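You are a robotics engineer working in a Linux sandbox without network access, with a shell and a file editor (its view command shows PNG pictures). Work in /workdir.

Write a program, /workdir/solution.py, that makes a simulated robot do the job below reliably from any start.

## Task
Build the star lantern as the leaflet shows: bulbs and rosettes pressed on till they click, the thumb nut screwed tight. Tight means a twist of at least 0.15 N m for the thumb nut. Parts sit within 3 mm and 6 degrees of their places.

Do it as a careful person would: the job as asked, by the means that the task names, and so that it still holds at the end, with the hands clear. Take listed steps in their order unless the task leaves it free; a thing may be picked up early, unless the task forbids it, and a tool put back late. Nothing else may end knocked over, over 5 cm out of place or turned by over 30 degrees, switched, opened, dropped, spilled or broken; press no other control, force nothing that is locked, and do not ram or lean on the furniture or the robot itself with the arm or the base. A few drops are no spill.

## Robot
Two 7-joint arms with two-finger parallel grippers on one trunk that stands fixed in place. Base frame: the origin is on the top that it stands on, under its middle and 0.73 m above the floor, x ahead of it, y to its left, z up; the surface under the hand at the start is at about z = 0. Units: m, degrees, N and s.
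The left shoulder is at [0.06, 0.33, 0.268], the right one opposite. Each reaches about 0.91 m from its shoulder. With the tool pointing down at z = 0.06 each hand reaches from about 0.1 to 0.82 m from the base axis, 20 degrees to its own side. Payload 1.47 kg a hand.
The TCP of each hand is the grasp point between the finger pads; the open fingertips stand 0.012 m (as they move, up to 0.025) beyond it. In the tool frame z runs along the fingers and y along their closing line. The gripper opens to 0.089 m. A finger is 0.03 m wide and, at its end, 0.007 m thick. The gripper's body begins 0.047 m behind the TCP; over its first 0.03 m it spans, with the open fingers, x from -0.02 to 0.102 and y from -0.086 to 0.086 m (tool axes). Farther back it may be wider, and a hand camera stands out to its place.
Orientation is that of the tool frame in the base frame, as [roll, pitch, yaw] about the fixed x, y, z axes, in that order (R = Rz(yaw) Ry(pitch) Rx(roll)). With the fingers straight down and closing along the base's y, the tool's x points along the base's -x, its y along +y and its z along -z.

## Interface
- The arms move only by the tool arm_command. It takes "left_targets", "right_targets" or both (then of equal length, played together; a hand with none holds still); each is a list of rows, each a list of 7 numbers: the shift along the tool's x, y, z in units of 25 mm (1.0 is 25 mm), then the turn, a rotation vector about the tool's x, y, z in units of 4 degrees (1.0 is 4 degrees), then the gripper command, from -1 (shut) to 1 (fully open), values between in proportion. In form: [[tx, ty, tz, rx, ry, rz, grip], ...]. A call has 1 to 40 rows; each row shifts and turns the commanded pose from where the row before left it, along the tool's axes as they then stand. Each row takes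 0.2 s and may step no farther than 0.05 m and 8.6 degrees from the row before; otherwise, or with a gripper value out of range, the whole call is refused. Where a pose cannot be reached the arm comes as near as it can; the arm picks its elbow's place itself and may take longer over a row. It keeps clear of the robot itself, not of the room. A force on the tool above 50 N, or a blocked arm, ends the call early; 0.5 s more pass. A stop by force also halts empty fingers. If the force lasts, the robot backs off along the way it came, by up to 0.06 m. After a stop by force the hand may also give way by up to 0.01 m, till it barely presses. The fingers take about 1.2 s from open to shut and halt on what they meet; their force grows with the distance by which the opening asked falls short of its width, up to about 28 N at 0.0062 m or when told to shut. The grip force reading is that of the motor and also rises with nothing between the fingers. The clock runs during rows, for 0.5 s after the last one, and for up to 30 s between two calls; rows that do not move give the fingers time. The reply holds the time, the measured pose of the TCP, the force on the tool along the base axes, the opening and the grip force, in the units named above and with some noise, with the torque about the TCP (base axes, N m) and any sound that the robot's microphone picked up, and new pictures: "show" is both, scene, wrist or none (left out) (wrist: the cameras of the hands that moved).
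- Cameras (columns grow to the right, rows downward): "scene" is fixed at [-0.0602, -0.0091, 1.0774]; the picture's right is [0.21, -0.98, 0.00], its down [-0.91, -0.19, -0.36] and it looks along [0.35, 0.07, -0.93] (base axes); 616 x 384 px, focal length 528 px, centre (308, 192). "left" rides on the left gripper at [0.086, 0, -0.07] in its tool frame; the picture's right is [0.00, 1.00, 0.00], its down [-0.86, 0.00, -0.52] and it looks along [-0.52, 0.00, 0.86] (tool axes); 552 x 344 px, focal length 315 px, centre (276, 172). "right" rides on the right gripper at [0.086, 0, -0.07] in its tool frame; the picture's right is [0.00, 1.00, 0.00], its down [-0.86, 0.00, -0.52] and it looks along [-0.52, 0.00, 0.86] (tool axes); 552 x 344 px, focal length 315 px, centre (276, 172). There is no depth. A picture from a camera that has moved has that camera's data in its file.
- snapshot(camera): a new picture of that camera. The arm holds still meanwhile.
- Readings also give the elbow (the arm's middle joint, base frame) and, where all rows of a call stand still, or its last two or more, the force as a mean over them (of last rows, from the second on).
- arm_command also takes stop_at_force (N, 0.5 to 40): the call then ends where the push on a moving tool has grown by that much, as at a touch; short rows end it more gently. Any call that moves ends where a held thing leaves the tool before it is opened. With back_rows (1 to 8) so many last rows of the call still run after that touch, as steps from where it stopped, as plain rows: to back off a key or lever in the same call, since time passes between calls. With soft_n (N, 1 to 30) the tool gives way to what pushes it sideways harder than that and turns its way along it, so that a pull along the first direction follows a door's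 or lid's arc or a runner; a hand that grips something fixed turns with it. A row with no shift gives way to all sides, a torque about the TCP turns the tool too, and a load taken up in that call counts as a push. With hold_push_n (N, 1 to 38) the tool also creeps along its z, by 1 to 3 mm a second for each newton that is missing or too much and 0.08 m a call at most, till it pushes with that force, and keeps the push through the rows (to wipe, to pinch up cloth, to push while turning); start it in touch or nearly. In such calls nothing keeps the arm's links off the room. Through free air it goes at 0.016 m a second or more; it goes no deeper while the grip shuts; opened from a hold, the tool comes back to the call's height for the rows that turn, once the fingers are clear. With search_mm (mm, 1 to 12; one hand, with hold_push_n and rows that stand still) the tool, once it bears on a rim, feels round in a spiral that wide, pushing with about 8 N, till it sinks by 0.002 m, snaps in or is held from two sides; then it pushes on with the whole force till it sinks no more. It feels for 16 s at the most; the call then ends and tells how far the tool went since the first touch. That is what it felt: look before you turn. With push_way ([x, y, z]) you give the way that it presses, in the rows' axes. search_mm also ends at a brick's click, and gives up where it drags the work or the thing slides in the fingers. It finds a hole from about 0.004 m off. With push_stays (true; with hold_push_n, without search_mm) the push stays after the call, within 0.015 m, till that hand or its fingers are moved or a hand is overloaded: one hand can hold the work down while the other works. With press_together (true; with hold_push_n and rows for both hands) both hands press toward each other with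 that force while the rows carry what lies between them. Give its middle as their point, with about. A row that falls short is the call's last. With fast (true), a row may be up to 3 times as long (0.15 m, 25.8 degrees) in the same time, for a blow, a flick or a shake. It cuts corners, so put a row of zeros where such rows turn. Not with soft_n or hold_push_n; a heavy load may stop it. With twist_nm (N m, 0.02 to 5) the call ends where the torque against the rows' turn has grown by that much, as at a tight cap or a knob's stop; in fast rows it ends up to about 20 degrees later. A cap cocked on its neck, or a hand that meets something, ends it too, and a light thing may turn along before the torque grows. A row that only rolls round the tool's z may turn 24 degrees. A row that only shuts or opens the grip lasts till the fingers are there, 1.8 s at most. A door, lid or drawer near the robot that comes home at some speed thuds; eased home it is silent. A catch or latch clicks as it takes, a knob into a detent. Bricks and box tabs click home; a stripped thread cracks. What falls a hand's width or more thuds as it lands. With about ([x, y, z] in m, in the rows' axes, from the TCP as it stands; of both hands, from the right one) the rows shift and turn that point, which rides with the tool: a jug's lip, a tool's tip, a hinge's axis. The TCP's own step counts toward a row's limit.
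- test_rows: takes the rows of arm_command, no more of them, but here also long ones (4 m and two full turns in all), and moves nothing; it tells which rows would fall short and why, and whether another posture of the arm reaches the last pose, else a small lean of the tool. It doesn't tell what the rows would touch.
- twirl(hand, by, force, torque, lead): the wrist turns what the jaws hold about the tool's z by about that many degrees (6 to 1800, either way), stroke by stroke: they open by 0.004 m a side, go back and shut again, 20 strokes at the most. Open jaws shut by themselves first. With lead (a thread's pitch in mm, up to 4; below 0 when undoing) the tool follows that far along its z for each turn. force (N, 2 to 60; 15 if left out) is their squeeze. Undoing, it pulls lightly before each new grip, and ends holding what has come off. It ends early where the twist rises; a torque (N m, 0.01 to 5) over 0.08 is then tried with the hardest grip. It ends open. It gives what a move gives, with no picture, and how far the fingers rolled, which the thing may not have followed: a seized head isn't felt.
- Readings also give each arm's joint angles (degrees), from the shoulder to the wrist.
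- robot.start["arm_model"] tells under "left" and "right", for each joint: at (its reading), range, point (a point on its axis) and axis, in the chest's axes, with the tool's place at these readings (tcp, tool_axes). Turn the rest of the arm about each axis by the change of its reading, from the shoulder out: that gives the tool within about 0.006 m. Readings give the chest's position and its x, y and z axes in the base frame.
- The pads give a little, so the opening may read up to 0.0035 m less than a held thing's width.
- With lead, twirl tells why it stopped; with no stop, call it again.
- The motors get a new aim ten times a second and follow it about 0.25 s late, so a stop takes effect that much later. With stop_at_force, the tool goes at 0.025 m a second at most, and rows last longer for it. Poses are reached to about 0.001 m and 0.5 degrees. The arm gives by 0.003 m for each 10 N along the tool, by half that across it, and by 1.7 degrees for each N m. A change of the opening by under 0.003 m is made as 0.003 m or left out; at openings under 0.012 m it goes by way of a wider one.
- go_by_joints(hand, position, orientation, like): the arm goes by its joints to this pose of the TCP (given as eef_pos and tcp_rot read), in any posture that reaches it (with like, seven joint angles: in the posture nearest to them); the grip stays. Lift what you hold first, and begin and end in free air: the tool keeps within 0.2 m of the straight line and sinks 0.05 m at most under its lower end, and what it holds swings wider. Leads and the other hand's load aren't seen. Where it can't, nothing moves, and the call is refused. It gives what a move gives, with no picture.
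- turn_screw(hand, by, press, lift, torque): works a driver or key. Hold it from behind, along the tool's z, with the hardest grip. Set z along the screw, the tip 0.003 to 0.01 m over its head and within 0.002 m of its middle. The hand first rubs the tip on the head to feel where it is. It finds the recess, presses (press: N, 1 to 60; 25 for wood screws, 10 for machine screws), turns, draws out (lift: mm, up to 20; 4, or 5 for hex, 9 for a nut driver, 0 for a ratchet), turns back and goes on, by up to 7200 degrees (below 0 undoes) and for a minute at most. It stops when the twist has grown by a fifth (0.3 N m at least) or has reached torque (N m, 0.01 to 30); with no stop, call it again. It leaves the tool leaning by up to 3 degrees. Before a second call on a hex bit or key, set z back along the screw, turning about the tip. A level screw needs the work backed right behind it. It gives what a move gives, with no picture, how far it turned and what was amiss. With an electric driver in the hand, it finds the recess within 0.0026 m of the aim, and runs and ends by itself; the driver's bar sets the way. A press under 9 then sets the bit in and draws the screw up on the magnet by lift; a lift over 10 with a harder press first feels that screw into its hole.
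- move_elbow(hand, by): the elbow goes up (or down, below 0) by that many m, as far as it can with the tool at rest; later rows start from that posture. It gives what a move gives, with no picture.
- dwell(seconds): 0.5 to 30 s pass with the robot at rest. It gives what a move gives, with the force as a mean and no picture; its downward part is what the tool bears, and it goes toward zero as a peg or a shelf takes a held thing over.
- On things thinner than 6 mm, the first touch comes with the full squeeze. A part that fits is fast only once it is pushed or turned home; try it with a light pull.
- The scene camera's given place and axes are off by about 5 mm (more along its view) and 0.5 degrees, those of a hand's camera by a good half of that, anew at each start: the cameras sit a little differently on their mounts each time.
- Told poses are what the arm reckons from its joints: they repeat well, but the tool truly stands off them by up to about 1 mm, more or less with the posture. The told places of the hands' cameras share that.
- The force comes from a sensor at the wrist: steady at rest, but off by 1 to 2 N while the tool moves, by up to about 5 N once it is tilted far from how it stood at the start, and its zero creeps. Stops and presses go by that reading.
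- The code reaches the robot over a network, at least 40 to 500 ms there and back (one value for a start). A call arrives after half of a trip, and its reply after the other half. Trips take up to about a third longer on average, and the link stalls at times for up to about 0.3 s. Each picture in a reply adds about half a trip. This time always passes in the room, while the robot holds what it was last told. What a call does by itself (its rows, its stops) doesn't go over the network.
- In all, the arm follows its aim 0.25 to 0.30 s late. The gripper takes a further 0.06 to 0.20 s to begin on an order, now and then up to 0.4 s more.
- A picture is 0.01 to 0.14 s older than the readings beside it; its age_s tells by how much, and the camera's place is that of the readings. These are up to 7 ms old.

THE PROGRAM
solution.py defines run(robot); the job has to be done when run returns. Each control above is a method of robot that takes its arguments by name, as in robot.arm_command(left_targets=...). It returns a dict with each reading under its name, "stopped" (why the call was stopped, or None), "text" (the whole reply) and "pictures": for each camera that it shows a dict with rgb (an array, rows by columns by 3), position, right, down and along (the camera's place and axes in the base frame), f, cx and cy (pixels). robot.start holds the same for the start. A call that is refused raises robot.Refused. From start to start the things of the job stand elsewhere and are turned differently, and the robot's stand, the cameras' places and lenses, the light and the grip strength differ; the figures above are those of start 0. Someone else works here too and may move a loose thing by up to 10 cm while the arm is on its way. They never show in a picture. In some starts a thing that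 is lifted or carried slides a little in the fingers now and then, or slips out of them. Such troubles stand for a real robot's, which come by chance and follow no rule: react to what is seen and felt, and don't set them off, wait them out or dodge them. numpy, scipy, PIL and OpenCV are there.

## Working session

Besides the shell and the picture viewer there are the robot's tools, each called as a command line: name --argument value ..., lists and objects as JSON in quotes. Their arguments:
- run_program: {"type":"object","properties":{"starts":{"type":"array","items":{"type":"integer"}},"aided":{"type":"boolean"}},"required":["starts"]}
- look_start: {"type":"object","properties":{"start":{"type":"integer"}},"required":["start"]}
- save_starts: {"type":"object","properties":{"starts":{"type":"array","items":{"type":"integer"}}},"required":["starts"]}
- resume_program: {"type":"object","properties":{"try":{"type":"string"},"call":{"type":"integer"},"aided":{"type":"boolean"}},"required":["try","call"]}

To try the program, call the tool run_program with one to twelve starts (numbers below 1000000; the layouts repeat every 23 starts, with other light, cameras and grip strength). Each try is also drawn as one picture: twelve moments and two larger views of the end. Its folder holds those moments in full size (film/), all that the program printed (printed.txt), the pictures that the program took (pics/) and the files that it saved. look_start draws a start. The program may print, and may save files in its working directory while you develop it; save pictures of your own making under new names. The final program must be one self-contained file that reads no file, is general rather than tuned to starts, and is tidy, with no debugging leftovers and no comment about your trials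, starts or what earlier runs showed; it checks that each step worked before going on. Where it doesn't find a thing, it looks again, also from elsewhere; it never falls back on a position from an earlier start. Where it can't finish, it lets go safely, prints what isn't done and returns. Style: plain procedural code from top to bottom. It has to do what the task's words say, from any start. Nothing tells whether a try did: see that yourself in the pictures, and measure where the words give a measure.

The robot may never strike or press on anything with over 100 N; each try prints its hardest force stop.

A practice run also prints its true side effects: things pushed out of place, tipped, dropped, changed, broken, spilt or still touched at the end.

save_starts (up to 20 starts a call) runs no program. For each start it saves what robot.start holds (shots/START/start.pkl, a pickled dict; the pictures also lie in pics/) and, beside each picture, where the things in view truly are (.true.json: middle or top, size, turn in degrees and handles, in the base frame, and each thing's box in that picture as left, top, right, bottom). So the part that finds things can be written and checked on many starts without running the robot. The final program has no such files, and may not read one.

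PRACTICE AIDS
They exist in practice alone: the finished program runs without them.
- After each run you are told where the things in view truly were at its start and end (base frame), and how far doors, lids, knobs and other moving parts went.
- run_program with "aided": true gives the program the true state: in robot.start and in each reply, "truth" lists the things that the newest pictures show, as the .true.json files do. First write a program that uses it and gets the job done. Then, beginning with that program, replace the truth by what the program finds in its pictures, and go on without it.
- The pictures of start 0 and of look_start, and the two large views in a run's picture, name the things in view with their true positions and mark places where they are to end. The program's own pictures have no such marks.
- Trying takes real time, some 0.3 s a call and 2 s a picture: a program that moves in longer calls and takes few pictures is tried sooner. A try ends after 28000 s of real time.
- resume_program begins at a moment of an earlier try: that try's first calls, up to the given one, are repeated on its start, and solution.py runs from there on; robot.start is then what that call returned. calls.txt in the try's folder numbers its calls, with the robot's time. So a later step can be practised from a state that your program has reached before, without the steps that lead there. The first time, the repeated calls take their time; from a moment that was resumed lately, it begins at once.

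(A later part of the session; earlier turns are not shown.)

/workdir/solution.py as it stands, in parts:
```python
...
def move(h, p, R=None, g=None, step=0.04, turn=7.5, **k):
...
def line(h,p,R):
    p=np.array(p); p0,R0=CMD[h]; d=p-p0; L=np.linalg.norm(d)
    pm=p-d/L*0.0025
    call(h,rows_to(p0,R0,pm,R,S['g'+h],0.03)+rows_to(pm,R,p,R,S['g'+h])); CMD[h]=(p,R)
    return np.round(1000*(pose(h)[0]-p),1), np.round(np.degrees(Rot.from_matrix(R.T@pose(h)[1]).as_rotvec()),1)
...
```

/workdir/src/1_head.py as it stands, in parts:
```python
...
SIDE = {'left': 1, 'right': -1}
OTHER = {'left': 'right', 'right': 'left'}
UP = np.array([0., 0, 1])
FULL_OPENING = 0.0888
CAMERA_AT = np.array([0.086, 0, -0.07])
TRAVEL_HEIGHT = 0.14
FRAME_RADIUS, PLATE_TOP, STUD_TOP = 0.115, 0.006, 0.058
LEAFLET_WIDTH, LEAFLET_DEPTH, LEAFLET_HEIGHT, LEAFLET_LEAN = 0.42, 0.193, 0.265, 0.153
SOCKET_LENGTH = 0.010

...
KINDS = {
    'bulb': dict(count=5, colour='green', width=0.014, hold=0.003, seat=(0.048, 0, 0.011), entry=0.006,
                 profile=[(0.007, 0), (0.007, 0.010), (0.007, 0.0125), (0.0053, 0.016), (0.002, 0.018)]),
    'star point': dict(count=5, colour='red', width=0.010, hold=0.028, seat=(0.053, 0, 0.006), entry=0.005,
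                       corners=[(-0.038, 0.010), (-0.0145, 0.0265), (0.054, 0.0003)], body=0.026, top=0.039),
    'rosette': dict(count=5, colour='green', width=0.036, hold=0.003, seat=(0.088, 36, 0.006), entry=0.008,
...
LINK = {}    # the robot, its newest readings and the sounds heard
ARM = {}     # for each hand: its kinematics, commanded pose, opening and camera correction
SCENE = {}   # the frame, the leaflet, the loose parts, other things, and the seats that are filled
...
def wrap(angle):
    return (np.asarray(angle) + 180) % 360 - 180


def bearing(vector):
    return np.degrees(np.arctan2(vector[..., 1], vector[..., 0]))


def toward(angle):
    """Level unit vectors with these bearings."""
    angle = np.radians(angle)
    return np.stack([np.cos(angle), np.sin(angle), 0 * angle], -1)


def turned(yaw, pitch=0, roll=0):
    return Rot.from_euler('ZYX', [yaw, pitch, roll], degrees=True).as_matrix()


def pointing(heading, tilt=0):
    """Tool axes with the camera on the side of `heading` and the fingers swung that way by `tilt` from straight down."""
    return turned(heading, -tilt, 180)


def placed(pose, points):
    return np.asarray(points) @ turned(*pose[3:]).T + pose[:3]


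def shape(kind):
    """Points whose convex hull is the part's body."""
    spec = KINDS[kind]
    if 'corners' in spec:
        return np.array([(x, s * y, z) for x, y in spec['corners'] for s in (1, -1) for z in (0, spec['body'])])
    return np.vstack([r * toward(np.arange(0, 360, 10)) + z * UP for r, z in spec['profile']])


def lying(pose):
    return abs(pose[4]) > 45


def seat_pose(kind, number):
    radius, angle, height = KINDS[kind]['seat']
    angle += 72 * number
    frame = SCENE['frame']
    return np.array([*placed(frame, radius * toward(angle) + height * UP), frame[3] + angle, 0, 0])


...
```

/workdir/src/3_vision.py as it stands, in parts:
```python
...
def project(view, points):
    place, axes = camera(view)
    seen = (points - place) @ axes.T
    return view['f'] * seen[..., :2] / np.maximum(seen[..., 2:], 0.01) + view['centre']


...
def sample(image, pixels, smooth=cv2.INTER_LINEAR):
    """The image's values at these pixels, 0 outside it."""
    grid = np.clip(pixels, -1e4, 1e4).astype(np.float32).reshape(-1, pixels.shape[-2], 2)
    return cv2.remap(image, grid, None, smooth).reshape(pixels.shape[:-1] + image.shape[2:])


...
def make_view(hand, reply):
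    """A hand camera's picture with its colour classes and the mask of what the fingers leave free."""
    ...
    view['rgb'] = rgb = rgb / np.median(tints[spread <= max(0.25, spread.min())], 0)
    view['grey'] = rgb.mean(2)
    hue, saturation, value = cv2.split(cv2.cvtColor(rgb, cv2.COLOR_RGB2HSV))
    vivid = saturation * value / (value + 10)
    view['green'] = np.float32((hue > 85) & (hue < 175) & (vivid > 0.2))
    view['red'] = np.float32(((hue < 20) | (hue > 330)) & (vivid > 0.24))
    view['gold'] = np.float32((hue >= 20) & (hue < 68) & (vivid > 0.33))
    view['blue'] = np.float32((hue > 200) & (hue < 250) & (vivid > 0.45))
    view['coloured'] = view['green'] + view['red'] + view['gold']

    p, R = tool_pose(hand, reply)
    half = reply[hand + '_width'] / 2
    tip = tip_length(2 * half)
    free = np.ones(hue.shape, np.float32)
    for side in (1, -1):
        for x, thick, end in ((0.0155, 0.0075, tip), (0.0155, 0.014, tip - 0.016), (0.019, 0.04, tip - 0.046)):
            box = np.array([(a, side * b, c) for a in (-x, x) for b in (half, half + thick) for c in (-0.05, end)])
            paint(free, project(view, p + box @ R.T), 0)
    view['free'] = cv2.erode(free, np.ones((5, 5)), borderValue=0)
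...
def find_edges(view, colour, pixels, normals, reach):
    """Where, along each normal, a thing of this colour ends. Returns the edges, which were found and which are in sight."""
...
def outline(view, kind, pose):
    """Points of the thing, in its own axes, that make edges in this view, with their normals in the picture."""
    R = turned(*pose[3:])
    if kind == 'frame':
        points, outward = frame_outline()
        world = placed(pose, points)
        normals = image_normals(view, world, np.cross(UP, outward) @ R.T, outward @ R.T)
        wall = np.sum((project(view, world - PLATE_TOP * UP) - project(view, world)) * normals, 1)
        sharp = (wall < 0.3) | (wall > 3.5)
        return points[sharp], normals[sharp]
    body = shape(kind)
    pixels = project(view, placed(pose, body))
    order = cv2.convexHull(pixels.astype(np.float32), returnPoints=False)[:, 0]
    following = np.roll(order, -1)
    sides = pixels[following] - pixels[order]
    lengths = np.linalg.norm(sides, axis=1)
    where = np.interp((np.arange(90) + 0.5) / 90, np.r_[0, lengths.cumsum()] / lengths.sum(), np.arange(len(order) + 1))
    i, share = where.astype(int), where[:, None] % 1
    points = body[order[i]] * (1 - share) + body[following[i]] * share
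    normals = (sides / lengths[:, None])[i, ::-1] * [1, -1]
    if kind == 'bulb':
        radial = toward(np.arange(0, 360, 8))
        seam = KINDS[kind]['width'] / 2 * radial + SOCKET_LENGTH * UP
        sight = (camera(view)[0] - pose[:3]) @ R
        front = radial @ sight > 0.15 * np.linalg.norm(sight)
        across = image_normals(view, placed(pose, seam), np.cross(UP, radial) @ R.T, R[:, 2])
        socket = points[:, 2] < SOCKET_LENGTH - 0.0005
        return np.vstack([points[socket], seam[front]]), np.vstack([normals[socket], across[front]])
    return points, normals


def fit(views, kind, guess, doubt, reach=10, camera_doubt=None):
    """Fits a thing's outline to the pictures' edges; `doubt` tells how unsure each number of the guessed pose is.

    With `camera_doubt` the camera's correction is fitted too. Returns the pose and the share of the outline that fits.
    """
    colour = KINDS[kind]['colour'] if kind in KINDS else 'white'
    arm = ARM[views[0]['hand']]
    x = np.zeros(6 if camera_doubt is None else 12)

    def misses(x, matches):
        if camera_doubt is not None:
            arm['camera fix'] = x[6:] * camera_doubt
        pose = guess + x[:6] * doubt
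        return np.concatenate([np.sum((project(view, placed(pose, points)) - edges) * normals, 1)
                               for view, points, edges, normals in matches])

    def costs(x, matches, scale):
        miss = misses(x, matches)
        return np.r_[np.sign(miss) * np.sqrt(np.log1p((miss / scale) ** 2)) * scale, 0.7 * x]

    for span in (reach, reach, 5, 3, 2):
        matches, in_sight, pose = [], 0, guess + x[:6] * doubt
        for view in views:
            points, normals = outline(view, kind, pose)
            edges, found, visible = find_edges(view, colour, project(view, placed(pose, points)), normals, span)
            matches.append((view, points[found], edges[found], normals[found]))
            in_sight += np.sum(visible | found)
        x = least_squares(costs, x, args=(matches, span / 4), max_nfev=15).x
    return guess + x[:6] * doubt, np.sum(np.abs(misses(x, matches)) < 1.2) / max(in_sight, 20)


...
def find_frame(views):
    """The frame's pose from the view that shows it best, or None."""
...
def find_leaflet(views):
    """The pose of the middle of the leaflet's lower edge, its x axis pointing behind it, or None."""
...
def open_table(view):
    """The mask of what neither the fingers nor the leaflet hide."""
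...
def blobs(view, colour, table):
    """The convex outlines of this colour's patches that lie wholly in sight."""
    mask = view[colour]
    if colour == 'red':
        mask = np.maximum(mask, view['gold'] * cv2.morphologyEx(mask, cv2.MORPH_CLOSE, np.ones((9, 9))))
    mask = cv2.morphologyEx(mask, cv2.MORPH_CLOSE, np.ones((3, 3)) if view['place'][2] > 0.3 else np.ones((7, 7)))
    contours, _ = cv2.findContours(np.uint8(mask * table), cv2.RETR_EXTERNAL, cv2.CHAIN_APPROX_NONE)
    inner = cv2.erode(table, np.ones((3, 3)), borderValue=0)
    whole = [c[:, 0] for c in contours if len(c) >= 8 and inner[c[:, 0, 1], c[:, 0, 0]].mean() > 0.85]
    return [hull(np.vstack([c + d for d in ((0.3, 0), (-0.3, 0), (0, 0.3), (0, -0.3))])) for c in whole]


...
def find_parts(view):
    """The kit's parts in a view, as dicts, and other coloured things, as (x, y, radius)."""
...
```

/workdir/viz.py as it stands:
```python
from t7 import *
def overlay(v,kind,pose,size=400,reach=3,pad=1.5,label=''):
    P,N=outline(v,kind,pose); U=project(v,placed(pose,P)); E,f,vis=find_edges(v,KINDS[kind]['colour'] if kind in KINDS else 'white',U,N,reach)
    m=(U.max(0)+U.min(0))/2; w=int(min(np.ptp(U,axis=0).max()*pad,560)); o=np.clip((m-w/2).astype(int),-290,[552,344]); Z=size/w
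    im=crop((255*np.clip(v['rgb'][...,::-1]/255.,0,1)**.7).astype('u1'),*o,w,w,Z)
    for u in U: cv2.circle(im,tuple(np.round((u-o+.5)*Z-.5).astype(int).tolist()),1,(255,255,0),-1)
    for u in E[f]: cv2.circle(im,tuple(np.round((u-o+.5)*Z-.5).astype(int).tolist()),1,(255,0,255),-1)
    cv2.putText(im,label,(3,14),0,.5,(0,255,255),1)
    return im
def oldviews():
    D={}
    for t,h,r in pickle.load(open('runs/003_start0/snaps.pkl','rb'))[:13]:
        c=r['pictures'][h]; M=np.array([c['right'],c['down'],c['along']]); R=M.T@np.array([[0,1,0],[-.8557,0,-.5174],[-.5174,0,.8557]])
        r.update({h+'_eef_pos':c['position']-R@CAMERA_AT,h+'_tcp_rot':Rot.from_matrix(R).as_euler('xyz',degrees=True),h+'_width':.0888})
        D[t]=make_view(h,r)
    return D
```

View /workdir/v/a.png

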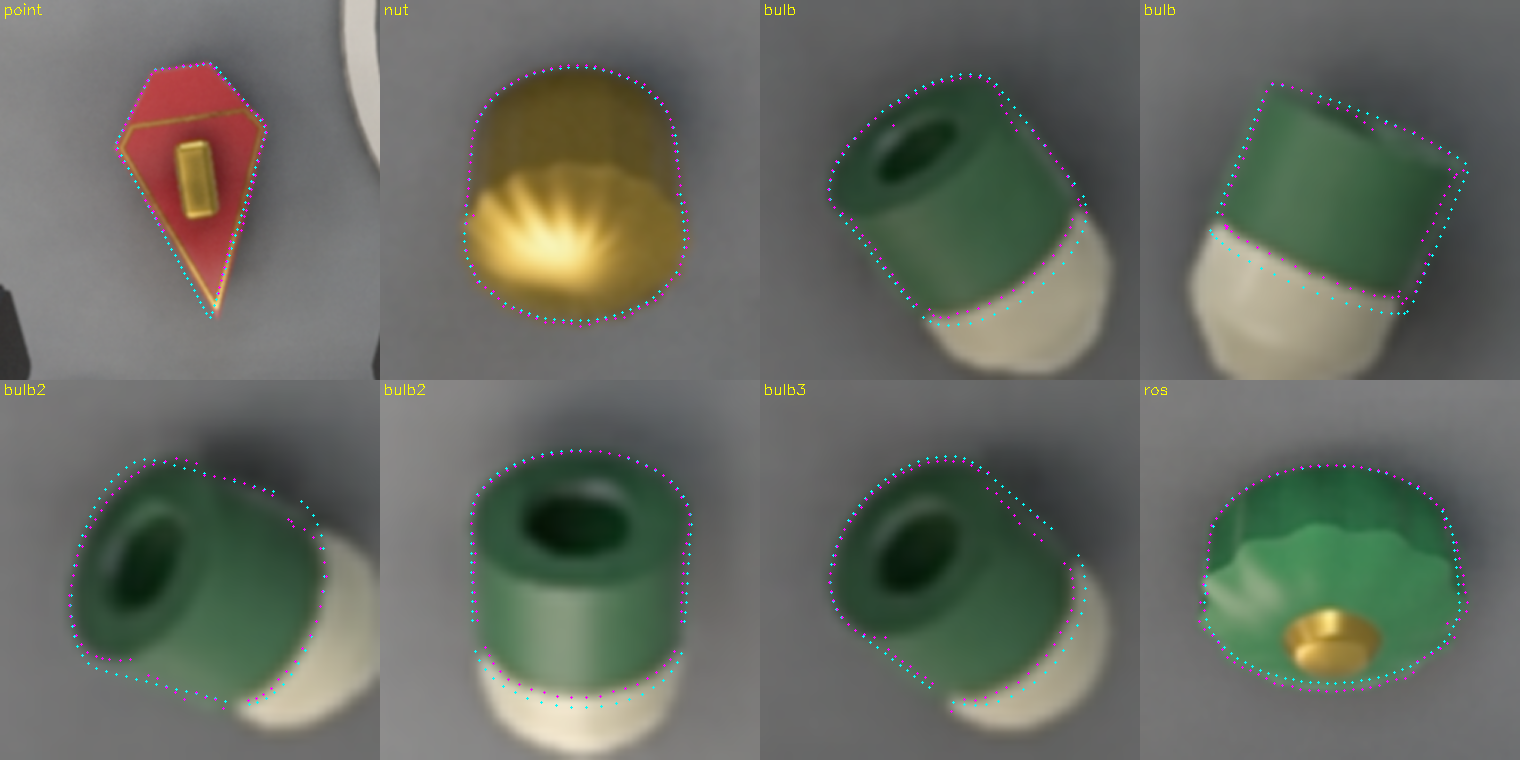

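```bash
cd /workdir; python3 - <<'E'
import re
def sub(f,a,b):
    s=open(f).read(); assert s.count(a)==1,(f,a,s.count(a)); open(f,'w').write(s.replace(a,b))
open('ed.py','w').write('''def sub(f,a,b):
    f={'1':'src/1_head.py','2':'src/2_arm.py','3':'src/3_vision.py','4':'src/4_job.py','9':'src/9_debug.py'}.get(f,f)
    s=open(f).read(); assert s.count(a)==1,(f,a,s.count(a)); open(f,'w').write(s.replace(a,b))
''')
from ed import sub
sub('1','SOCKET_LENGTH = 0.010','SOCKET_LENGTH = 0.009')
sub('1','(0.007, 0.010), (0.007, 0.0125)','(0.007, SOCKET_LENGTH), (0.007, 0.0125)')
sub('3','''    """Points of the thing, in its own axes, that make edges in this view, with their normals in the picture."""''','''    """The edges that the thing makes in this view, as (colour inside, points in its own axes, normals in the picture)."""''')
sub('3',"        return points[sharp], normals[sharp]","        return [('white', points[sharp], normals[sharp])]")
sub('3',"""        socket = points[:, 2] < SOCKET_LENGTH - 0.0005
        return np.vstack([points[socket], seam[front]]), np.vstack([normals[socket], across[front]])
    return points, normals
""","""        socket, glass = points[:, 2] < SOCKET_LENGTH - 0.0005, points[:, 2] > SOCKET_LENGTH + 0.001
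        groups = [('green', points[socket], normals[socket]), ('green', seam[front], across[front]),
                  ('white', points[glass], normals[glass])]
        return [group for group in groups if len(group[1])]
    return [(KINDS[kind]['colour'], points, normals)]
""")
sub('3',"    colour = KINDS[kind]['colour'] if kind in KINDS else 'white'\n","")
sub('3',"""            points, normals = outline(view, kind, pose)
            edges, found, visible = find_edges(view, colour, project(view, placed(pose, points)), normals, span)
            matches.append((view, points[found], edges[found], normals[found]))
            in_sight += np.sum(visible | found)
""","""            for colour, points, normals in outline(view, kind, pose):
                edges, found, visible = find_edges(view, colour, project(view, placed(pose, points)), normals, span)
                matches.append((view, points[found], edges[found], normals[found]))
                in_sight += np.sum(visible | found)
""")
sub('3',"""    mask = view[colour]
    if colour == 'red':
        mask = np.maximum(mask, view['gold'] * cv2.morphologyEx(mask, cv2.MORPH_CLOSE, np.ones((9, 9))))
    mask = cv2.morphologyEx(mask, cv2""","    mask = cv2.morphologyEx(view[colour], cv2")
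sub('3',"""    view['coloured'] = view['green'] + view['red'] + view['gold']
""","""    view['coloured'] = view['green'] + view['red'] + view['gold']
    view['red'] = np.maximum(view['red'], view['gold'] * cv2.dilate(view['red'], np.ones((7, 7))))  # with its gold trim
""")
sub('viz.py',"""    P,N=outline(v,kind,pose); U=project(v,placed(pose,P)); E,f,vis=find_edges(v,KINDS[kind]['colour'] if kind in KINDS else 'white',U,N,reach)
""","""    G=[(project(v,placed(pose,P)),*find_edges(v,c,project(v,placed(pose,P)),N,reach)) for c,P,N in outline(v,kind,pose)]
    U,E,f,vis=[np.concatenate(x) for x in zip(*G)]
""")
E
cat > src/2_arm.py <<'E'

# ---------------------------------------------------------------- the arms' kinematics

def tool_pose(hand, reply=None):
    reply = reply or LINK['reply']
    return np.array(reply[hand + '_eef_pos']), Rot.from_euler('xyz', reply[hand + '_tcp_rot'], degrees=True).as_matrix()


def joints(hand):
    return np.array(LINK['reply'][hand + '_joint angles'])


def tip_length(opening):
    """How far the fingertips stand beyond the TCP; they swing on links as the jaws move."""
    return np.sqrt(0.0547 ** 2 - (opening / 2 - 0.0094) ** 2) - 0.0297


def forward(hand, q):
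    """For each row of joint angles: the TCP, the tool's axes, and each joint's point and axis."""
    arm, q = ARM[hand], np.atleast_2d(q)
    R, shift = np.tile(np.eye(3), (len(q), 1, 1)), np.zeros((len(q), 3))
    points, axes = [], []
    for j in range(7):
        points.append(R @ arm['points'][j] + shift)
        axes.append(R @ arm['axes'][j])
        R = R @ Rot.from_rotvec(np.outer(q[:, j] - arm['at'][j], arm['axes'][j]), degrees=True).as_matrix()
        shift = points[-1] - R @ arm['points'][j]
    return R @ arm['tcp'] + shift, R @ arm['tool axes'], np.stack(points, 1), np.stack(axes, 1)


def postures(hand, p, R, seed=None):
    """Elbow-up joint angles for many tool poses at once, and which of the poses they reach."""
    arm = ARM[hand]
    low, high = arm['range'][:, 0] + 5, arm['range'][:, 1] - 5
    if seed is None:
        seed = np.tile([0., 10, 0, 115, 0, 55, 0], (len(p), 1))
        seed[:, 0] = arm['axes'][0, 2] * bearing(p - 0.2 * R[:, :, 2] - arm['points'][0])
        _, start, _, axes = forward(hand, seed)
        seed[:, 6] = axes[:, 6, 2] * wrap(bearing(R[:, :, 1]) - bearing(start[:, :, 1]))
    q = seed
    for i in range(50):
        q = np.clip(q, low, high)
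        tcp, tool, points, axes = forward(hand, q)
        miss = np.hstack([p - tcp, 0.25 * Rot.from_matrix(R @ tool.transpose(0, 2, 1)).as_rotvec()])
        J = np.concatenate([np.cross(axes, tcp[:, None] - points), 0.25 * axes], 2)
        pull = np.radians(np.clip(q, low + 10, high - 10) - q * [1, 1, 1.3, 1, 1, 1, 1]) * (0.3 if i < 35 else 0)
        rest = miss - np.einsum('nji,nj->ni', J, pull)
        step = pull + (J @ np.linalg.solve(J.transpose(0, 2, 1) @ J + 2e-4 * np.eye(6), rest[..., None]))[..., 0]
        q = q + np.degrees(step / np.maximum(1, np.abs(step).max(1, keepdims=True) / 0.3))
    return np.clip(q, low, high), np.linalg.norm(miss, axis=1) < 5e-4


def body_balls(hand, q, opening):
    """Balls that fill the arm from the shoulder to the fingertips: their centres for each posture, and their radii."""
    tcp, tool, points, axes = forward(hand, q)
    shoulder, elbow, wrist = points[:, 1], points[:, 3], points[:, 5]
    _, out2, upper, out4, fore, out6, _ = -SIDE[hand] * axes.transpose(1, 0, 2)
    balls = [(shoulder, 0.06), (shoulder - 0.07 * UP, 0.055), (shoulder + 0.075 * out2, 0.06),
             (shoulder + 0.075 * out2 + 0.07 * upper, 0.05), (shoulder + 0.03 * out2 + 0.13 * upper, 0.06),
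             (shoulder + 0.2 * upper, 0.05), (elbow, 0.058), (elbow - 0.065 * out4, 0.055),
             (wrist - 0.27 * fore - 0.06 * out4, 0.05), (wrist - 0.22 * fore - 0.02 * out4, 0.052),
             (wrist - 0.16 * fore, 0.046), (wrist - 0.1 * fore + 0.015 * out6, 0.046),
             (wrist - 0.05 * fore + 0.055 * out6, 0.035), (wrist + 0.055 * out6, 0.045), (wrist, 0.048)]
    half, tip = opening / 2, tip_length(opening)
    finger = [(0, 0.02, -0.1, 0.038), (0, 0.03, -0.068, 0.027), (0, half + 0.025, -0.06, 0.022),
              (0, half + 0.02, tip - 0.064, 0.02)]
    finger += [(x, half + 0.0065, tip - z, 0.009) for x in (-0.009, 0.009) for z in (0.04, 0.025)]
    finger += [(x, half + 0.0035, tip - z, 0.0045) for x in (-0.0115, 0, 0.0115) for z in (0.013, 0.005)]
    hand_balls = [(0, 0, -0.25, 0.048), (0, 0, -0.19, 0.045), (0, 0, -0.135, 0.042), (0.06, 0, -0.1, 0.018), (*CAMERA_AT, 0.026)]
    hand_balls += [(x, side * y, z, r) for x, y, z, r in finger for side in (1, -1)]
    balls += [(tcp + tool @ ball[:3], ball[3]) for ball in hand_balls]
    return np.stack([centre for centre, _ in balls], 1), np.array([radius for _, radius in balls])


def posts_of(kind, pose):
    """Upright cylinders (x, y, radius, top) that cover a part."""
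    if kind == 'star point':
        spec = KINDS[kind]
        return [(*placed(pose, [x, 0, 0])[:2], radius, pose[2] + top) for x, radius, top in
                ((-0.014, 0.026, spec['body']), (0.015, 0.015, spec['body']), (0.043, 0.01, spec['body']), (0, 0.011, spec['top']))]
    body = placed(pose, shape(kind))
    centre = (body.max(0) + body.min(0))[:2] / 2
    return [(*centre, np.linalg.norm(body[:, :2] - centre, axis=1).max(), body[:, 2].max())]


def posts(ignore=None):
    """Upright cylinders for everything known to stand on the table."""
    found = [(0, 0, 0.05, 0.11), (-0.07, 0, 0.045, 0.11)]
    for arm in ARM.values():
        found += [(*arm['points'][0, :2], 0.064, 0.012), (*arm['points'][0, :2], 0.055, 0.22)]
    if SCENE['frame'] is not None:
        found.append((*SCENE['frame'][:2], 0.005, STUD_TOP))
    for part in SCENE['loose']:
        found += posts_of(part['kind'], part['pose']) if part is not ignore else []
    for kind, number in SCENE['filled']:
        found += posts_of(kind, seat_pose(kind, number)) if (kind, number) != ignore else []
    return np.array(found + [(*thing, 0.035) for thing in SCENE['others']])


def clearance(hand, q, opening, ignore=None, other_posture=None):
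    """For each posture, the room left between the arm and the table, the things on it, the wall and the robot."""
    centres, radii = body_balls(hand, q, opening)
    own = np.linalg.norm(centres[:, 12:, None] - centres[:, None, :6], axis=3) - radii[:6]
    own = (own.min(2) - radii[12:]).min(1) - 0.005
    centres, radii = centres[:, 6:], radii[6:]
    other = OTHER[hand]
    fixed, sizes = body_balls(other, joints(other) if other_posture is None else other_posture, ARM[other]['opening'])
    mast = np.linspace([0, 0, 0.1], [-0.17, 0, 0.8], 15)
    fixed, sizes = np.vstack([fixed[0], mast]), np.r_[sizes + 0.01, [0.035] * 14, 0.15]
    gaps = [(np.linalg.norm(centres[:, :, None] - fixed, axis=3) - sizes).min(2),
            centres[..., 2] + np.where(radii > 0.01, -0.008, 1)]
    standing = posts(ignore)
    aside = np.linalg.norm(centres[:, :, None, :2] - standing[:, :2], axis=3) - standing[:, 2]
    gaps.append(np.hypot(np.maximum(aside, 0), np.maximum(centres[..., 2:] - standing[:, 3], 0)).min(2))
    if SCENE['leaflet'] is not None:
        axes = turned(SCENE['leaflet'][3])
        behind, across, height = np.moveaxis((centres - SCENE['leaflet'][:3]) @ axes, 2, 0)
        slope = np.arctan2(LEAFLET_HEIGHT, LEAFLET_LEAN)
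        before = np.maximum(height * np.cos(slope) - behind * np.sin(slope), height - LEAFLET_HEIGHT)
        gaps.append(np.hypot(np.maximum(before, 0), np.maximum(np.abs(across) - LEAFLET_WIDTH / 2, 0)) - 0.012)
        gaps.append(LEAFLET_DEPTH + 0.03 - behind)
        # Beyond the outermost parts the table belongs to other work, which may stand tall.
        spread = [(part['pose'][:3] - SCENE['leaflet'][:3]) @ axes[:, 1] for part in SCENE['loose']] + SCENE['spread']
        SCENE['spread'] = [min(spread), max(spread)]
        gaps.append(np.maximum(np.minimum(across - min(spread), max(spread) - across) + 0.11, height - 0.29))
        ring = np.linalg.norm(centres[..., :2] - SCENE['frame'][:2], axis=2) - FRAME_RADIUS
        gaps.append(np.hypot(np.maximum(ring, 0), np.maximum(height - 0.02, 0)) + (radii < 0.01))
    return np.minimum(own, (np.min(gaps, 0) - radii).min(1))


# ---------------------------------------------------------------- moving

def send(hand, rows, **options):
    """Plays rows of (shift, turn) in the tool's axes, with the hand's present opening."""
    grip = float(np.clip(2 * ARM[hand]['opening'] / FULL_OPENING - 1, -1, 1))
    rows = [(np.asarray(row) / [0.025, 0.025, 0.025, 4, 4, 4]).tolist() + [grip] for row in rows]
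    return received(hand, LINK['robot'].arm_command(**{hand + '_targets': rows}, **options), 'hold_push_n' in options)


def received(hand, reply, aim_lost=False):
    LINK['reply'] = reply
    if aim_lost or reply['stopped'] or np.linalg.norm(tool_pose(hand)[0] - ARM[hand]['aim'][0]) > 0.004:
        ARM[hand]['aim'] = tool_pose(hand)
    return reply


def glide(hand, p, R=None, step=0.03, **options):
    """Moves the tool along a straight line. True if it arrives."""
    start, axes = ARM[hand]['aim']
    R = axes if R is None else R
    turn = Rot.from_matrix(axes.T @ R).as_rotvec(degrees=True)
    count = min(int(max(np.linalg.norm(p - start) / step, np.linalg.norm(turn) / 5)) + 1, 40)
    rows = [np.r_[(p - start) @ axes @ Rot.from_rotvec(turn * i / count, degrees=True).as_matrix(), turn] / count
            for i in range(count)]
    ARM[hand]['aim'] = p, R
    reply = send(hand, rows, **options)
    return not reply['stopped'] and np.linalg.norm(tool_pose(hand)[0] - p) < 0.004


def settle(hand, p):
    """Works off the last fractions of a millimetre between the tool and `p`, sideways."""
    for _ in range(3):
        miss = (p - tool_pose(hand)[0]) * [1, 1, 0]
        if np.linalg.norm(miss) < 0.0004:
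            break
        glide(hand, ARM[hand]['aim'][0] + 0.6 * miss)


def rise(hand, height=TRAVEL_HEIGHT):
    p = ARM[hand]['aim'][0]
    return p[2] > height - 0.002 or glide(hand, np.r_[p[:2], height], step=0.015)


def set_opening(hand, opening):
    """Moves the jaws and returns the width at which they end."""
    if opening != ARM[hand]['opening']:
        ARM[hand]['opening'] = opening
        send(hand, np.zeros((1, 6)))
    return LINK['reply'][hand + '_width']


def swing(hand, q):
    """Goes to a posture by the joints. True if it arrives."""
    p, R, _, _ = forward(hand, q)
    orientation = Rot.from_matrix(R[0]).as_euler('xyz', degrees=True)
    try:
        reply = LINK['robot'].go_by_joints(hand=hand, position=p[0].tolist(), orientation=orientation.tolist(), like=q.tolist())
    except LINK['robot'].Refused:
        return False
    received(hand, reply, aim_lost=True)
    return np.linalg.norm(tool_pose(hand)[0] - p[0]) < 0.01


def travel(hand, q):
    """Goes to a posture on a clear way, over raised postures if need be. True if it arrives."""
    now, width = joints(hand), LINK['reply'][hand + '_width']
    if np.abs(q - now).max() < 2:
        return True
    first, last = (np.array([end[0], -20, 0, 112, 0, 88, end[6]]) for end in (now, q))
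    lowest = min(TRAVEL_HEIGHT - 0.02, forward(hand, [now, q])[0][:, 2].min() - 0.005)
    least = min(0.01, clearance(hand, np.array([now, q]), width).min() - 0.002)
    for route in ([q], [(now + q + first + last) / 4, q], [(first + last) / 2, q], [last, q], [first, q], [first, last, q]):
        way = np.vstack([np.linspace(a, b, 20) for a, b in zip([now] + route, route)])
        if forward(hand, way)[0][:, 2].min() > lowest and clearance(hand, way, width).min() > least:
            return all(swing(hand, posture) for posture in route)
    return False


def parking_posture(hand, outward):
    """The arm folded high over its base and turned `outward` from straight ahead."""
    return np.array([ARM[hand]['axes'][0, 2] * SIDE[hand] * outward, -38, 0, 120, 0, 98, 0])


def ranked(plans, ignore=None):
    """The plans that the arms can follow with room to spare, best first.

    A plan has a hand, an opening, a cost, and tool poses that are joined by straight lines.
    """
    usable = []
    for hand in SIDE:
        mine = [plan for plan in plans if plan['hand'] == hand]
        if not mine:
            continue
        path, reached = [], True
        for stage in zip(*[plan['poses'] for plan in mine]):
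            q, ok = postures(hand, np.array([p for p, _ in stage]), np.array([R for _, R in stage]), path[-1] if path else None)
            path.append(q)
            reached &= ok & (np.abs(q - path[0]).max(1) < 60)
        path = np.array(path)
        to_limit = np.minimum(path - ARM[hand]['range'][:, 0], ARM[hand]['range'][:, 1] - path).min((0, 2))
        strain = np.maximum(0, 1 - to_limit / 25) + np.maximum(0, 1 - path[..., 5].min(0) / 20)
        strain += np.abs(path[..., 2]).max(0) / 40 + np.abs(path[0] - joints(hand)).max(1) / 600
        for outward, bother in ((55, 0), (20, 0.2), (130, 0.3)):
            parked = parking_posture(OTHER[hand], outward)
            room = np.min([clearance(hand, q, mine[0]['opening'], ignore, parked) for q in path], 0)
            cost = strain + bother + 1.5 * np.maximum(0, 1 - room / 0.02)
            usable += [dict(mine[i], q=path[0, i], parked=parked, cost=mine[i]['cost'] + cost[i])
                       for i in np.flatnonzero(reached & (room > 0))]
    return sorted(usable, key=lambda plan: plan['cost'])


def in_reach(hand, poses):
    """Asks the robot whether straight lines through these poses can be followed."""
    rows, grip = [], 2 * ARM[hand]['opening'] / FULL_OPENING - 1
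    for (start, axes), (p, R) in zip([ARM[hand]['aim']] + poses, poses):
        turn = Rot.from_matrix(axes.T @ R).as_rotvec(degrees=True)
        rows.append(np.r_[(p - start) @ axes / 0.025, turn / 4, grip].tolist())
    return 'fall short' not in LINK['robot'].test_rows(**{hand + '_targets': rows})['text']


def begin(plans, ignore=None):
    """Parks the idle arm and takes the other to the first pose of the best plan that works. Returns that plan or None."""
    tried = []
    for plan in ranked(plans, ignore):
        hand = plan['hand']
        if any(hand == old['hand'] and np.abs(plan['q'] - old['q']).max() < 6 and plan['parked'] is old['parked'] for old in tried):
            continue
        tried.append(plan)
        if len(tried) > 12:
            break
        if ARM[hand]['load'] is None:
            set_opening(hand, plan['opening'])
        if travel(OTHER[hand], plan['parked']) and travel(hand, plan['q']) and in_reach(hand, plan['poses']):
            return plan
    return None

E
cat > src/4_job.py <<'E'

# ---------------------------------------------------------------- keeping track of the table

def look(hand):
    return make_view(hand, send(hand, np.zeros((1, 6)), show='wrist'))


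def viewpoint(hand, place, heading, tilt, cost=0):
    """A plan that puts the hand's camera at this place."""
    R = pointing(heading, tilt)
    return dict(hand=hand, opening=0.014, cost=cost, poses=[(np.array(place) - R @ CAMERA_AT, R)])


def look_at(spot, hands=SIDE, distance=0.3, heading=None, tilt=15):
    """A picture of a spot, from near the wished side if one is given. None if no hand gets there."""
    plans = []
    for hand in hands:
        for side in range(0, 360, 15):
            for lean in (tilt, tilt - 15, tilt + 15):
                sight = pointing(side, lean) @ [-0.36, 0, 0.93]
                cost = abs(lean - tilt) / 30 + (0 if heading is None else abs(wrap(side - heading)) / 40)
                plans.append(viewpoint(hand, spot - distance * sight, side, lean, cost))
    plan = begin(plans)
    return plan and look(plan['hand'])


def apart(a, b):
    return np.linalg.norm(np.subtract(a[:2], b[:2]))


def forget(part):
    SCENE['loose'] = [other for other in SCENE['loose'] if other is not part]


def notice(view):
    """Updates the list of loose parts: each sighting raises a part's credit, each empty place lowers it."""
    found, others = find_parts(view)
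    found = [part for part in found if apart(part['pose'], SCENE['frame']) < 0.6 and not any(
        apart(part['pose'], seat_pose(kind, number)) < 0.015 for kind, number in SCENE['filled'])]
    table = open_table(view)
    for part in SCENE['loose']:
        twins = [new for new in found if new['kind'] == part['kind'] and apart(new['pose'], part['pose']) < 0.02]
        if twins:
            twin = min(twins, key=lambda new: apart(new['pose'], part['pose']))
            found = [new for new in found if new is not twin]
            part.update(pose=twin['pose'], credit=min(part['credit'] + twin['score'], 2), seen=view)
        elif sample(table, project(view, placed(part['pose'], 1.3 * shape(part['kind'])))).min() > 0.99:
            part['credit'] -= 0.4
    SCENE['loose'] = [part for part in SCENE['loose'] if part['credit'] > 0]
    SCENE['loose'] += [dict(kind=new['kind'], pose=new['pose'], credit=new['score'], seen=view, failures=0) for new in found]
    known = [part['pose'] for part in SCENE['loose']]
    others += [old for old in SCENE['others'] if sample(table, project(view, np.array([[*old[:2], 0.01]])))[0] < 0.99]
    SCENE['others'] = [thing for thing in others if apart(thing, SCENE['frame']) > FRAME_RADIUS + 0.02
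                       and all(apart(thing, pose) > 0.035 for pose in known)]


def loose(kind):
    return [part for part in SCENE['loose'] if part['kind'] == kind]


def free_seats(kind):
    return [number for number in range(KINDS[kind]['count']) if (kind, number) not in SCENE['filled']]


def survey_views(shift=0):
    """Pictures from high above that together cover the table; `shift` varies their places."""
    views = []
    for hand, side in SIDE.items():
        for x, y, heading, tilt in ((0.36, 0.44, 25, 20), (0.52, 0.29, 0, 31), (0.42, 0.04, -20, 31), (0.22, 0.07, -30, 22)):
            place = np.array([x - 0.04 * shift, side * (y + 0.07 * shift), 0.5])
            if begin([viewpoint(hand, place, side * (heading + 50 * shift) + turn, tilt, abs(turn) / 20) for turn in (0, 20, -20)]):
                views.append(look(hand))
    return views


def calibrate(hand):
    """Finds how the hand's camera really sits, from pictures of the frame taken from all round."""
    frame = SCENE['frame']
    outward = bearing(frame[:3] - ARM[hand]['points'][0])
    views = [look_at(frame[:3], [hand], distance, outward + turn, tilt) for turn, tilt, distance in
             ((135, 20, 0.3), (70, 0, 0.23), (0, 22, 0.29), (-70, 0, 0.29), (-135, 5, 0.23))]
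    views = [view for view in views if view]
    if len(views) < 3:
        raise RuntimeError('the %s hand cannot see the frame from enough sides' % hand)
    pose, share = fit(views, 'frame', frame, np.array([0.01, 0.01, 0.002, 3, 0, 0]), camera_doubt=np.repeat([0.003, 0.4], 3))
    if share < 0.8:
        raise RuntimeError('the %s camera cannot be calibrated' % hand)
    SCENE['frame'] = pose


def get_bearings():
    """Finds the frame, the leaflet and the loose parts."""
    for hand in SIDE:
        rise(hand, 0.38)
    views = survey_views()
    SCENE['frame'] = find_frame(views)
    SCENE['leaflet'] = find_leaflet(views)
    for view in views:
        notice(view)
    for hand in reversed(SIDE):
        calibrate(hand)


def track_frame(view):
    """Refreshes the frame's pose from a close picture. False if it is not where it was."""
    pose, share = fit([view], 'frame', SCENE['frame'], np.array([0.004, 0.004, 0.001, 2, 0, 0]))
    if share > 0.3:
        SCENE['frame'] = pose
    return share > 0.3


# ---------------------------------------------------------------- handling parts

def grasp_pose(kind, pose, heading):
    """The tool pose that grips a resting part. For parts that have a direction, `heading` counts from it."""
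    spec = KINDS[kind]
    tip = tip_length(spec['width'])
    if lying(pose):
        R = pointing(pose[3] + heading, -4)
        return pose[:3] - R @ [-0.018, 0, tip - 0.0037], R
    R = pointing(heading + (pose[3] if kind == 'star point' else 0))
    return pose[:3] + (spec['hold'] + tip) * UP, R


def pick(part):
    """Looks at a loose part closely, grips it and lifts it. Returns the hand that holds it, or None."""
    kind, spec = part['kind'], KINDS[part['kind']]
    planned = part['pose']
    headings = [0] if lying(planned) else [0, 180] if kind == 'star point' else range(0, 360, 15)
    plans = []
    for hand in SIDE:
        for heading in headings:
            p, R = grasp_pose(kind, planned, heading)
            for back, cost in ((0.05, 0), (0, 0.5)):
                above = np.r_[(p - back * R[:, 0])[:2], TRAVEL_HEIGHT]
                plans.append(dict(hand=hand, opening=spec['width'] + 0.011, cost=cost, heading=heading,
                                  poses=[(above, R), (p + 0.03 * UP, R), (p, R)]))
    plan = begin(plans, part)
    if plan is None:
        return None
    hand = plan['hand']
    far = look(hand)
    notice(far)
    if part['seen'] is not far or lying(part['pose']) != lying(planned):
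        return None
    doubt = np.array([0.005, 0.005, 0.0005, 15, 0, 0])
    pose, share = fit([far], kind, part['pose'], doubt, reach=5)
    p, R = grasp_pose(kind, pose, plan['heading'])
    glide(hand, p + 0.025 * UP, R)
    near = look(hand)
    pose, share = fit([far, near], kind, pose, doubt, reach=5)
    p, R = grasp_pose(kind, pose, plan['heading'])
    if share < 0.5 or not glide(hand, p, R, step=0.004, stop_at_force=5):
        rise(hand)
        return None
    if abs(set_opening(hand, 0) - spec['width']) > 0.004:
        set_opening(hand, plan['opening'])
        rise(hand)
        return None
    view = look(hand)
    p, R = tool_pose(hand)
    pose[:3] -= (pose[:3] - p) @ R[:, 1] * R[:, 1]
    pose, share = fit([view], kind, pose, np.array([0.001, 0.001, 0, 2, 0, 0]), reach=5)
    ARM[hand]['load'] = dict(kind=kind, at=(pose[:3] - p) @ R, axes=R.T @ turned(*pose[3:]))
    forget(part)
    rise(hand)
    return hand


def load_pose(hand):
    """Where the held part is now, going by where it was last seen in the fingers."""
    (p, R), load = tool_pose(hand), ARM[hand]['load']
    return np.r_[p + R @ load['at'], Rot.from_matrix(R @ load['axes']).as_euler('ZYX', degrees=True)]


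def let_go(hand):
    set_opening(hand, KINDS[ARM[hand]['load']['kind']]['width'] + 0.009)
    ARM[hand]['load'] = None


def free_spots():
    """Bare places of the table among the kit's things, with how much room each has."""
    x, y = np.mgrid[0.14:0.6:0.03, -0.4:0.41:0.03]
    spots = np.stack([x.ravel(), y.ravel(), 0 * x.ravel()], 1)
    standing = np.vstack([posts(), [*SCENE['frame'][:2], FRAME_RADIUS + 0.005, 0], [*placed(SCENE['frame'], [0.121, 0, 0])[:2], 0.012, 0]])
    room = (np.linalg.norm(spots[:, None, :2] - standing[:, :2], axis=2) - standing[:, 2]).min(1)
    room = np.minimum(room, (SCENE['leaflet'][:3] - spots) @ toward(SCENE['leaflet'][3]))
    return [(spot, r) for spot, r in zip(spots, room) if r > 0.035 and apart(spot, SCENE['frame']) < 0.33]


def stand_up(hand):
    """Tips the held bulb until it is nearly upright and sets it on the table, where it settles on its socket."""
    load, plans = ARM[hand]['load'], []
    rim = load['at'] + KINDS['bulb']['width'] / 2 * load['axes'][:, 0]
    for spot, room in sorted(free_spots(), key=lambda s: -s[1])[:60:4]:
        for heading in range(0, 360, 30):
            for tilt, cost in ((68, 0), (60, 0.6)):
                R = pointing(heading, tilt)
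                p = spot - R @ rim
                plans.append(dict(hand=hand, opening=0.023, cost=cost + max(0, 1 - room / 0.07), spot=spot,
                                  poses=[(np.r_[p[:2], TRAVEL_HEIGHT], R), (p, R)]))
    plan = begin(plans)
    p, R = plan['poses'][-1]
    glide(hand, p + 0.005 * UP, R, step=0.02)
    glide(hand, p - 0.003 * UP, R, step=0.0008, stop_at_force=2)
    let_go(hand)
    rise(hand)
    SCENE['loose'].append(dict(kind='bulb', pose=np.r_[plan['spot'] - 0.007 * toward(bearing(R[:, 2])), 0, 0, 0],
                               credit=2, seen=None, failures=0))


def bring_over_seat(hand):
    """Carries the held part to just above a free seat and lines it up by sight. Returns the seat's number."""
    load = ARM[hand]['load']
    kind, spec = load['kind'], KINDS[load['kind']]
    plans = []
    for number in free_seats(kind):
        seat = seat_pose(kind, number)
        for heading in [seat[3] + bearing(load['axes'][:, 0])] if kind == 'star point' else range(0, 360, 12):
            R = pointing(heading)
            p = seat[:3] - R @ load['at']
            plans.append(dict(hand=hand, opening=spec['width'] + 0.009, cost=0, number=number,
                              poses=[(np.r_[p[:2], TRAVEL_HEIGHT], R), (p, R)]))
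    plan = begin(plans)
    track_frame(look(hand))
    R = plan['poses'][0][1]
    for gap in (0.005, 0.002):
        seat = seat_pose(kind, plan['number'])
        if kind == 'star point':
            R = pointing(seat[3] + bearing(load['axes'][:, 0]))
        p = seat[:3] + (spec['entry'] + gap) * UP - R @ load['at']
        glide(hand, p, R, step=0.015)
        if gap > 0.003:
            view = look(hand)
            track_frame(view)
            pose, share = fit([view], kind, load_pose(hand), np.array([0.001, 0.001, 0, 2, 0, 0]), reach=5)
    settle(hand, p)
    return plan['number']


def put_on(hand):
    load = ARM[hand]['load']
    kind = load['kind']
    number = bring_over_seat(hand)
    seat = seat_pose(kind, number)
    glide(hand, ARM[hand]['aim'][0] - (KINDS[kind]['entry'] + 0.005) * UP, step=0.001, stop_at_force=4)
    if kind in ('bulb', 'rosette'):
        send(hand, np.zeros((15, 6)), hold_push_n=30)
    elif kind == 'thumb nut':
        for _ in range(2):
            received(hand, LINK['robot'].twirl(hand=hand, by=1800, force=20, torque=0.25, lead=1.25), True)
    elif load_pose(hand)[2] - seat[2] > 0.002:
        send(hand, np.zeros((15, 6)), hold_push_n=10, search_mm=3)
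    let_go(hand)
    rise(hand)
    SCENE['filled'].append((kind, number))
    view = look(hand)
    track_frame(view)
    fit([view], kind, seat_pose(kind, number), np.array([0.0003, 0.0003, 0.003, 2, 0, 0]), reach=5)


def run(robot):
    start = robot.start
    LINK.update(robot=robot, reply=start)
    SCENE.update(frame=None, leaflet=None, loose=[], others=[], filled=[], spread=[-0.3, 0.3])
    for hand in SIDE:
        model, chest = start['arm_model'][hand], np.array(start['chest position'])
        ARM[hand] = {'at': np.array(model['at']), 'range': np.array(model['range']), 'points': model['point'] + chest,
                     'axes': np.array(model['axis']), 'tcp': model['tcp'] + chest, 'tool axes': np.array(model['tool_axes']).T,
                     'aim': tool_pose(hand), 'opening': FULL_OPENING, 'camera fix': np.zeros(6), 'load': None}
    get_bearings()
    for kind in KINDS:
        for _ in range(3 * KINDS[kind]['count']):
            if not free_seats(kind) or not loose(kind):
                break
            part = min(loose(kind), key=lambda part: (part['failures'], lying(part['pose']), -part['credit']))
            was_lying = lying(part['pose'])
            hand = pick(part)
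            if hand is None:
                part['failures'] += 1
            elif was_lying:
                stand_up(hand)
            else:
                put_on(hand)
E
cat > src/9_debug.py <<'E'


# ======== development wrappers
import pickle as _pk, time as _tm, traceback as _tb, zlib as _zl
np.set_printoptions(precision=1, suppress=True, linewidth=250)
_LOG = []; _N = [0, 0]; _FITS = []
def _log(*a):
    if not _LOG: _LOG.append(open('log.txt', 'w'))
    print('%4d %6.1f' % (_N[0], LINK['reply']['time']), *a, file=_LOG[0], flush=True)
def _mm(p): return np.array(p) * [1e3, 1e3, 1e3, 1, 1, 1][:len(p)]
def _wrap(name, before=None, after=None):
    if name not in globals(): return
    f = globals()[name]
    def g(*a, **k):
        if before: before(*a, **k)
        r = f(*a, **k)
        if after: after(r, *a, **k)
        return r
    globals()[name] = g
class _Spy:
    def __init__(s, r): s.r = r; s.start = r.start; s.Refused = r.Refused
    def __getattr__(s, name):
        def call(**k):
            try: r = getattr(s.r, name)(**k)
            except s.Refused as e:
                _log('    REFUSED', name, e); raise
            _N[0] += 1
            h = k.get('hand') or ('left' if 'left_targets' in k else 'right')
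            if 'time' not in r:
                if 'every row' not in r['text']: _log('    ', name, r['text'])
                return r
            extra = [l for l in r['text'].split('\n') if not l.startswith(('time', 'left_', 'right_', 'chest', 'left joints', 'right joints'))]
            o = {a: b for a, b in k.items() if 'targets' not in a and a not in ('hand', 'position', 'orientation', 'like')}
            q = np.round(r[h + '_joint angles']).astype(int) if name == 'go_by_joints' else ''
            if name == 'go_by_joints' and np.abs(q - k['like']).max() > 8: q = (q, 'LIKE', np.round(k['like']))
            _log('    .', name[:5], h[0], _mm(r[h + '_eef_pos']), 'F', r[h + '_contact_force'], 'w', round(1000 * r[h + '_width'], 1), q, o or '', ' | '.join(extra).replace('the force on the tool changed by as much as was asked; the commanded pose now lies on the row\'s line, as far along as the tool got', 'touch'))
            return r
        return call
def _view(v, hand, reply):
    _N[1] += 1; v['id'] = _N[1]
    r = {k: x for k, x in reply.items() if k != 'text'}
    with open('views%d.pkl' % (_N[1] // 60), 'ab') as f: _pk.dump((v['id'], hand, _zl.compress(_pk.dumps(r), 1)), f)
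    _log('   view', v['id'], hand)
def _fit(r, views, kind, guess, doubt, *a, **k):
    _log('   fit', kind, [v['id'] for v in views], _mm(r[0]), 'moved', _mm(r[0] - guess), 'share %.2f' % r[1])
    _FITS.append(([v['id'] for v in views], kind, guess.copy(), doubt, r[0].copy(), r[1]))
def _parts(*a, **k): _log('  loose', ' '.join('%s%s(%.0f,%.0f,y%.0f)c%.1f' % (p['kind'][:3], '-' * int(lying(p['pose'])), *_mm(p['pose'])[[0, 1, 3]], p['credit']) for p in SCENE['loose']), 'others', np.round(np.array(SCENE['others']) * 1000).astype(int).tolist())
def _state():
    return dict(ARM=ARM, SCENE={**SCENE, 'loose': [{**p, 'seen': None} for p in SCENE['loose']]})
def _pick(part, *a, **k):
    _log('PICK', part['kind'], _mm(part['pose']))
    with open('states.pkl', 'ab') as f: _pk.dump((_N[0], _state()), f)
_wrap('make_view', after=_view); _wrap('fit', after=_fit)
_wrap('get_bearings', after=lambda r: (_parts(), _log('  frame', _mm(SCENE['frame']), 'leaflet', _mm(SCENE['leaflet']), [_mm(a['camera fix']) for a in ARM.values()])))
_wrap('pick', _pick, lambda r, *a, **k: _log('  picked', r, _mm(ARM[r]['load']['at']) if r and ARM[r]['load'] else 'FAILED') or (r or _parts()))
_wrap('ranked', after=lambda r, plans, *a, **k: _log('   ranked', len(plans), '->', len(r), [(p['hand'][0], round(float(p['cost']), 2)) for p in r[:1]]))
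for _n in ('stand_up', 'put_on', 'set_down', 'tighten', 'press_home', 'inspect', 'search', 'refind_frame'):
    _wrap(_n, lambda *a, _n=_n, **k: _log(_n.upper(), *[x for x in a if isinstance(x, (str, int))]), lambda r, *a, _n=_n, **k: _log('  end', _n, r))
_run = run
def run(robot):
    try: _run(_Spy(robot))
    except Exception: _log(_tb.format_exc()); print(_tb.format_exc()[-600:])
    _pk.dump((_state(), _FITS), open('end.pkl', 'wb'))
    print('filled', len(SCENE['filled']), 'cpu %.0f' % _tm.process_time())
E
cat > build.sh <<'E'
cd /workdir; cat src/1_head.py src/2_arm.py src/3_vision.py src/4_job.py > solution.py
[ "$1" = dbg ] && cat src/9_debug.py >> solution.py
python3 -c "import solution"
E
bash build.sh dbg
```

```text
(no output)
```

run_program --starts '[0]' --aided true

```text
start 0: the program ran to its end; ended at 403 s after 256 calls; force stops 0; side effects: star rose3 is still touched; picture: runs/006_start0/film.png
truly, at the start (base frame, m): lantern frame middle [0.35, 0.098, 0.029], turned -84.0 degrees; star point middle [0.383, -0.225, 0.019], turned 2.0 degrees; star point middle [0.132, -0.033, 0.019], turned -92.0 degrees; star point middle [0.273, -0.361, 0.019], turned -167.0 degrees; star point middle [0.412, -0.071, 0.019], turned 8.0 degrees; star point middle [0.166, -0.156, 0.019], turned -110.0 degrees; centre disc middle [0.398, -0.372, 0.006], turned 48.0 degrees; rosette middle [0.234, 0.292, 0.009], turned -133.0 degrees; plug-in bulb middle [0.216, 0.229, 0.007], turned 48.0 degrees; rosette middle [0.514, 0.468, 0.009], turned -152.0 degrees; plug-in bulb middle [0.126, 0.199, 0.007], turned 57.0 degrees; rosette middle [0.38, 0.469, 0.009], turned -144.0 degrees; plug-in bulb middle [0.429, 0.358, 0.007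], turned 37.0 degrees; rosette middle [0.088, 0.13, 0.009], turned -43.0 degrees; plug-in bulb middle [0.39, 0.319, 0.007], turned -23.0 degrees; rosette middle [0.438, 0.268, 0.009], turned -88.0 degrees
truly, at the end (base frame, m): lantern frame middle [0.35, 0.099, 0.029], turned -84.0 degrees; star point middle [0.132, -0.033, 0.019], turned -92.0 degrees; star point middle [0.273, -0.361, 0.019], turned -167.0 degrees; star point middle [0.412, -0.071, 0.019], turned 8.0 degrees; rosette middle [0.234, 0.292, 0.009], turned -133.0 degrees; plug-in bulb middle [0.216, 0.229, 0.007], turned 48.0 degrees; rosette middle [0.322, 0.011, 0.016], turned -166.0 degrees; plug-in bulb middle [0.126, 0.199, 0.007], turned 57.0 degrees; rosette middle [0.417, 0.053, 0.015], turned -156.0 degrees; plug-in bulb middle [0.295, -0.151, 0.009], turned 60.0 degrees; rosette middle [0.089, 0.13, 0.12], turned -43.0 degrees; plug-in bulb middle [0.242, -0.066, 0.009], turned 5.0 degrees; rosette middle [0.406, 0.156, 0.016], turned -90.0 degrees; thumb nut middle [0.523, -0.129, 0.012], turned 2.0 degrees; lower pole middle [0.244, 0.619, 0.042], turned -83.0 degrees; upper pole middle [0.333, 0.629, 0.063], turned -83.0 degrees
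Traceback (most recent call last):
  File "solution.py", line 1013, in run
    try: _run(_Spy(robot))
         ~~~~^^^^^^^^^^^^^
  File "solution.py", line 952, in run
    put_on(hand)
    ~~~~~~^^^^^^
  File "solution.py", line 968, in g
    r = f(*a, **k)
  File "solution.py", line 912, in put_on
    number = bring_over_seat(hand)
  File "solution.py", line 894, in bring_over_seat
    R = plan['poses'][0][1]
        ~~~~^^^^^^^^^
TypeError: 'NoneType' object is not subscriptable

filled 3 cpu 13
```

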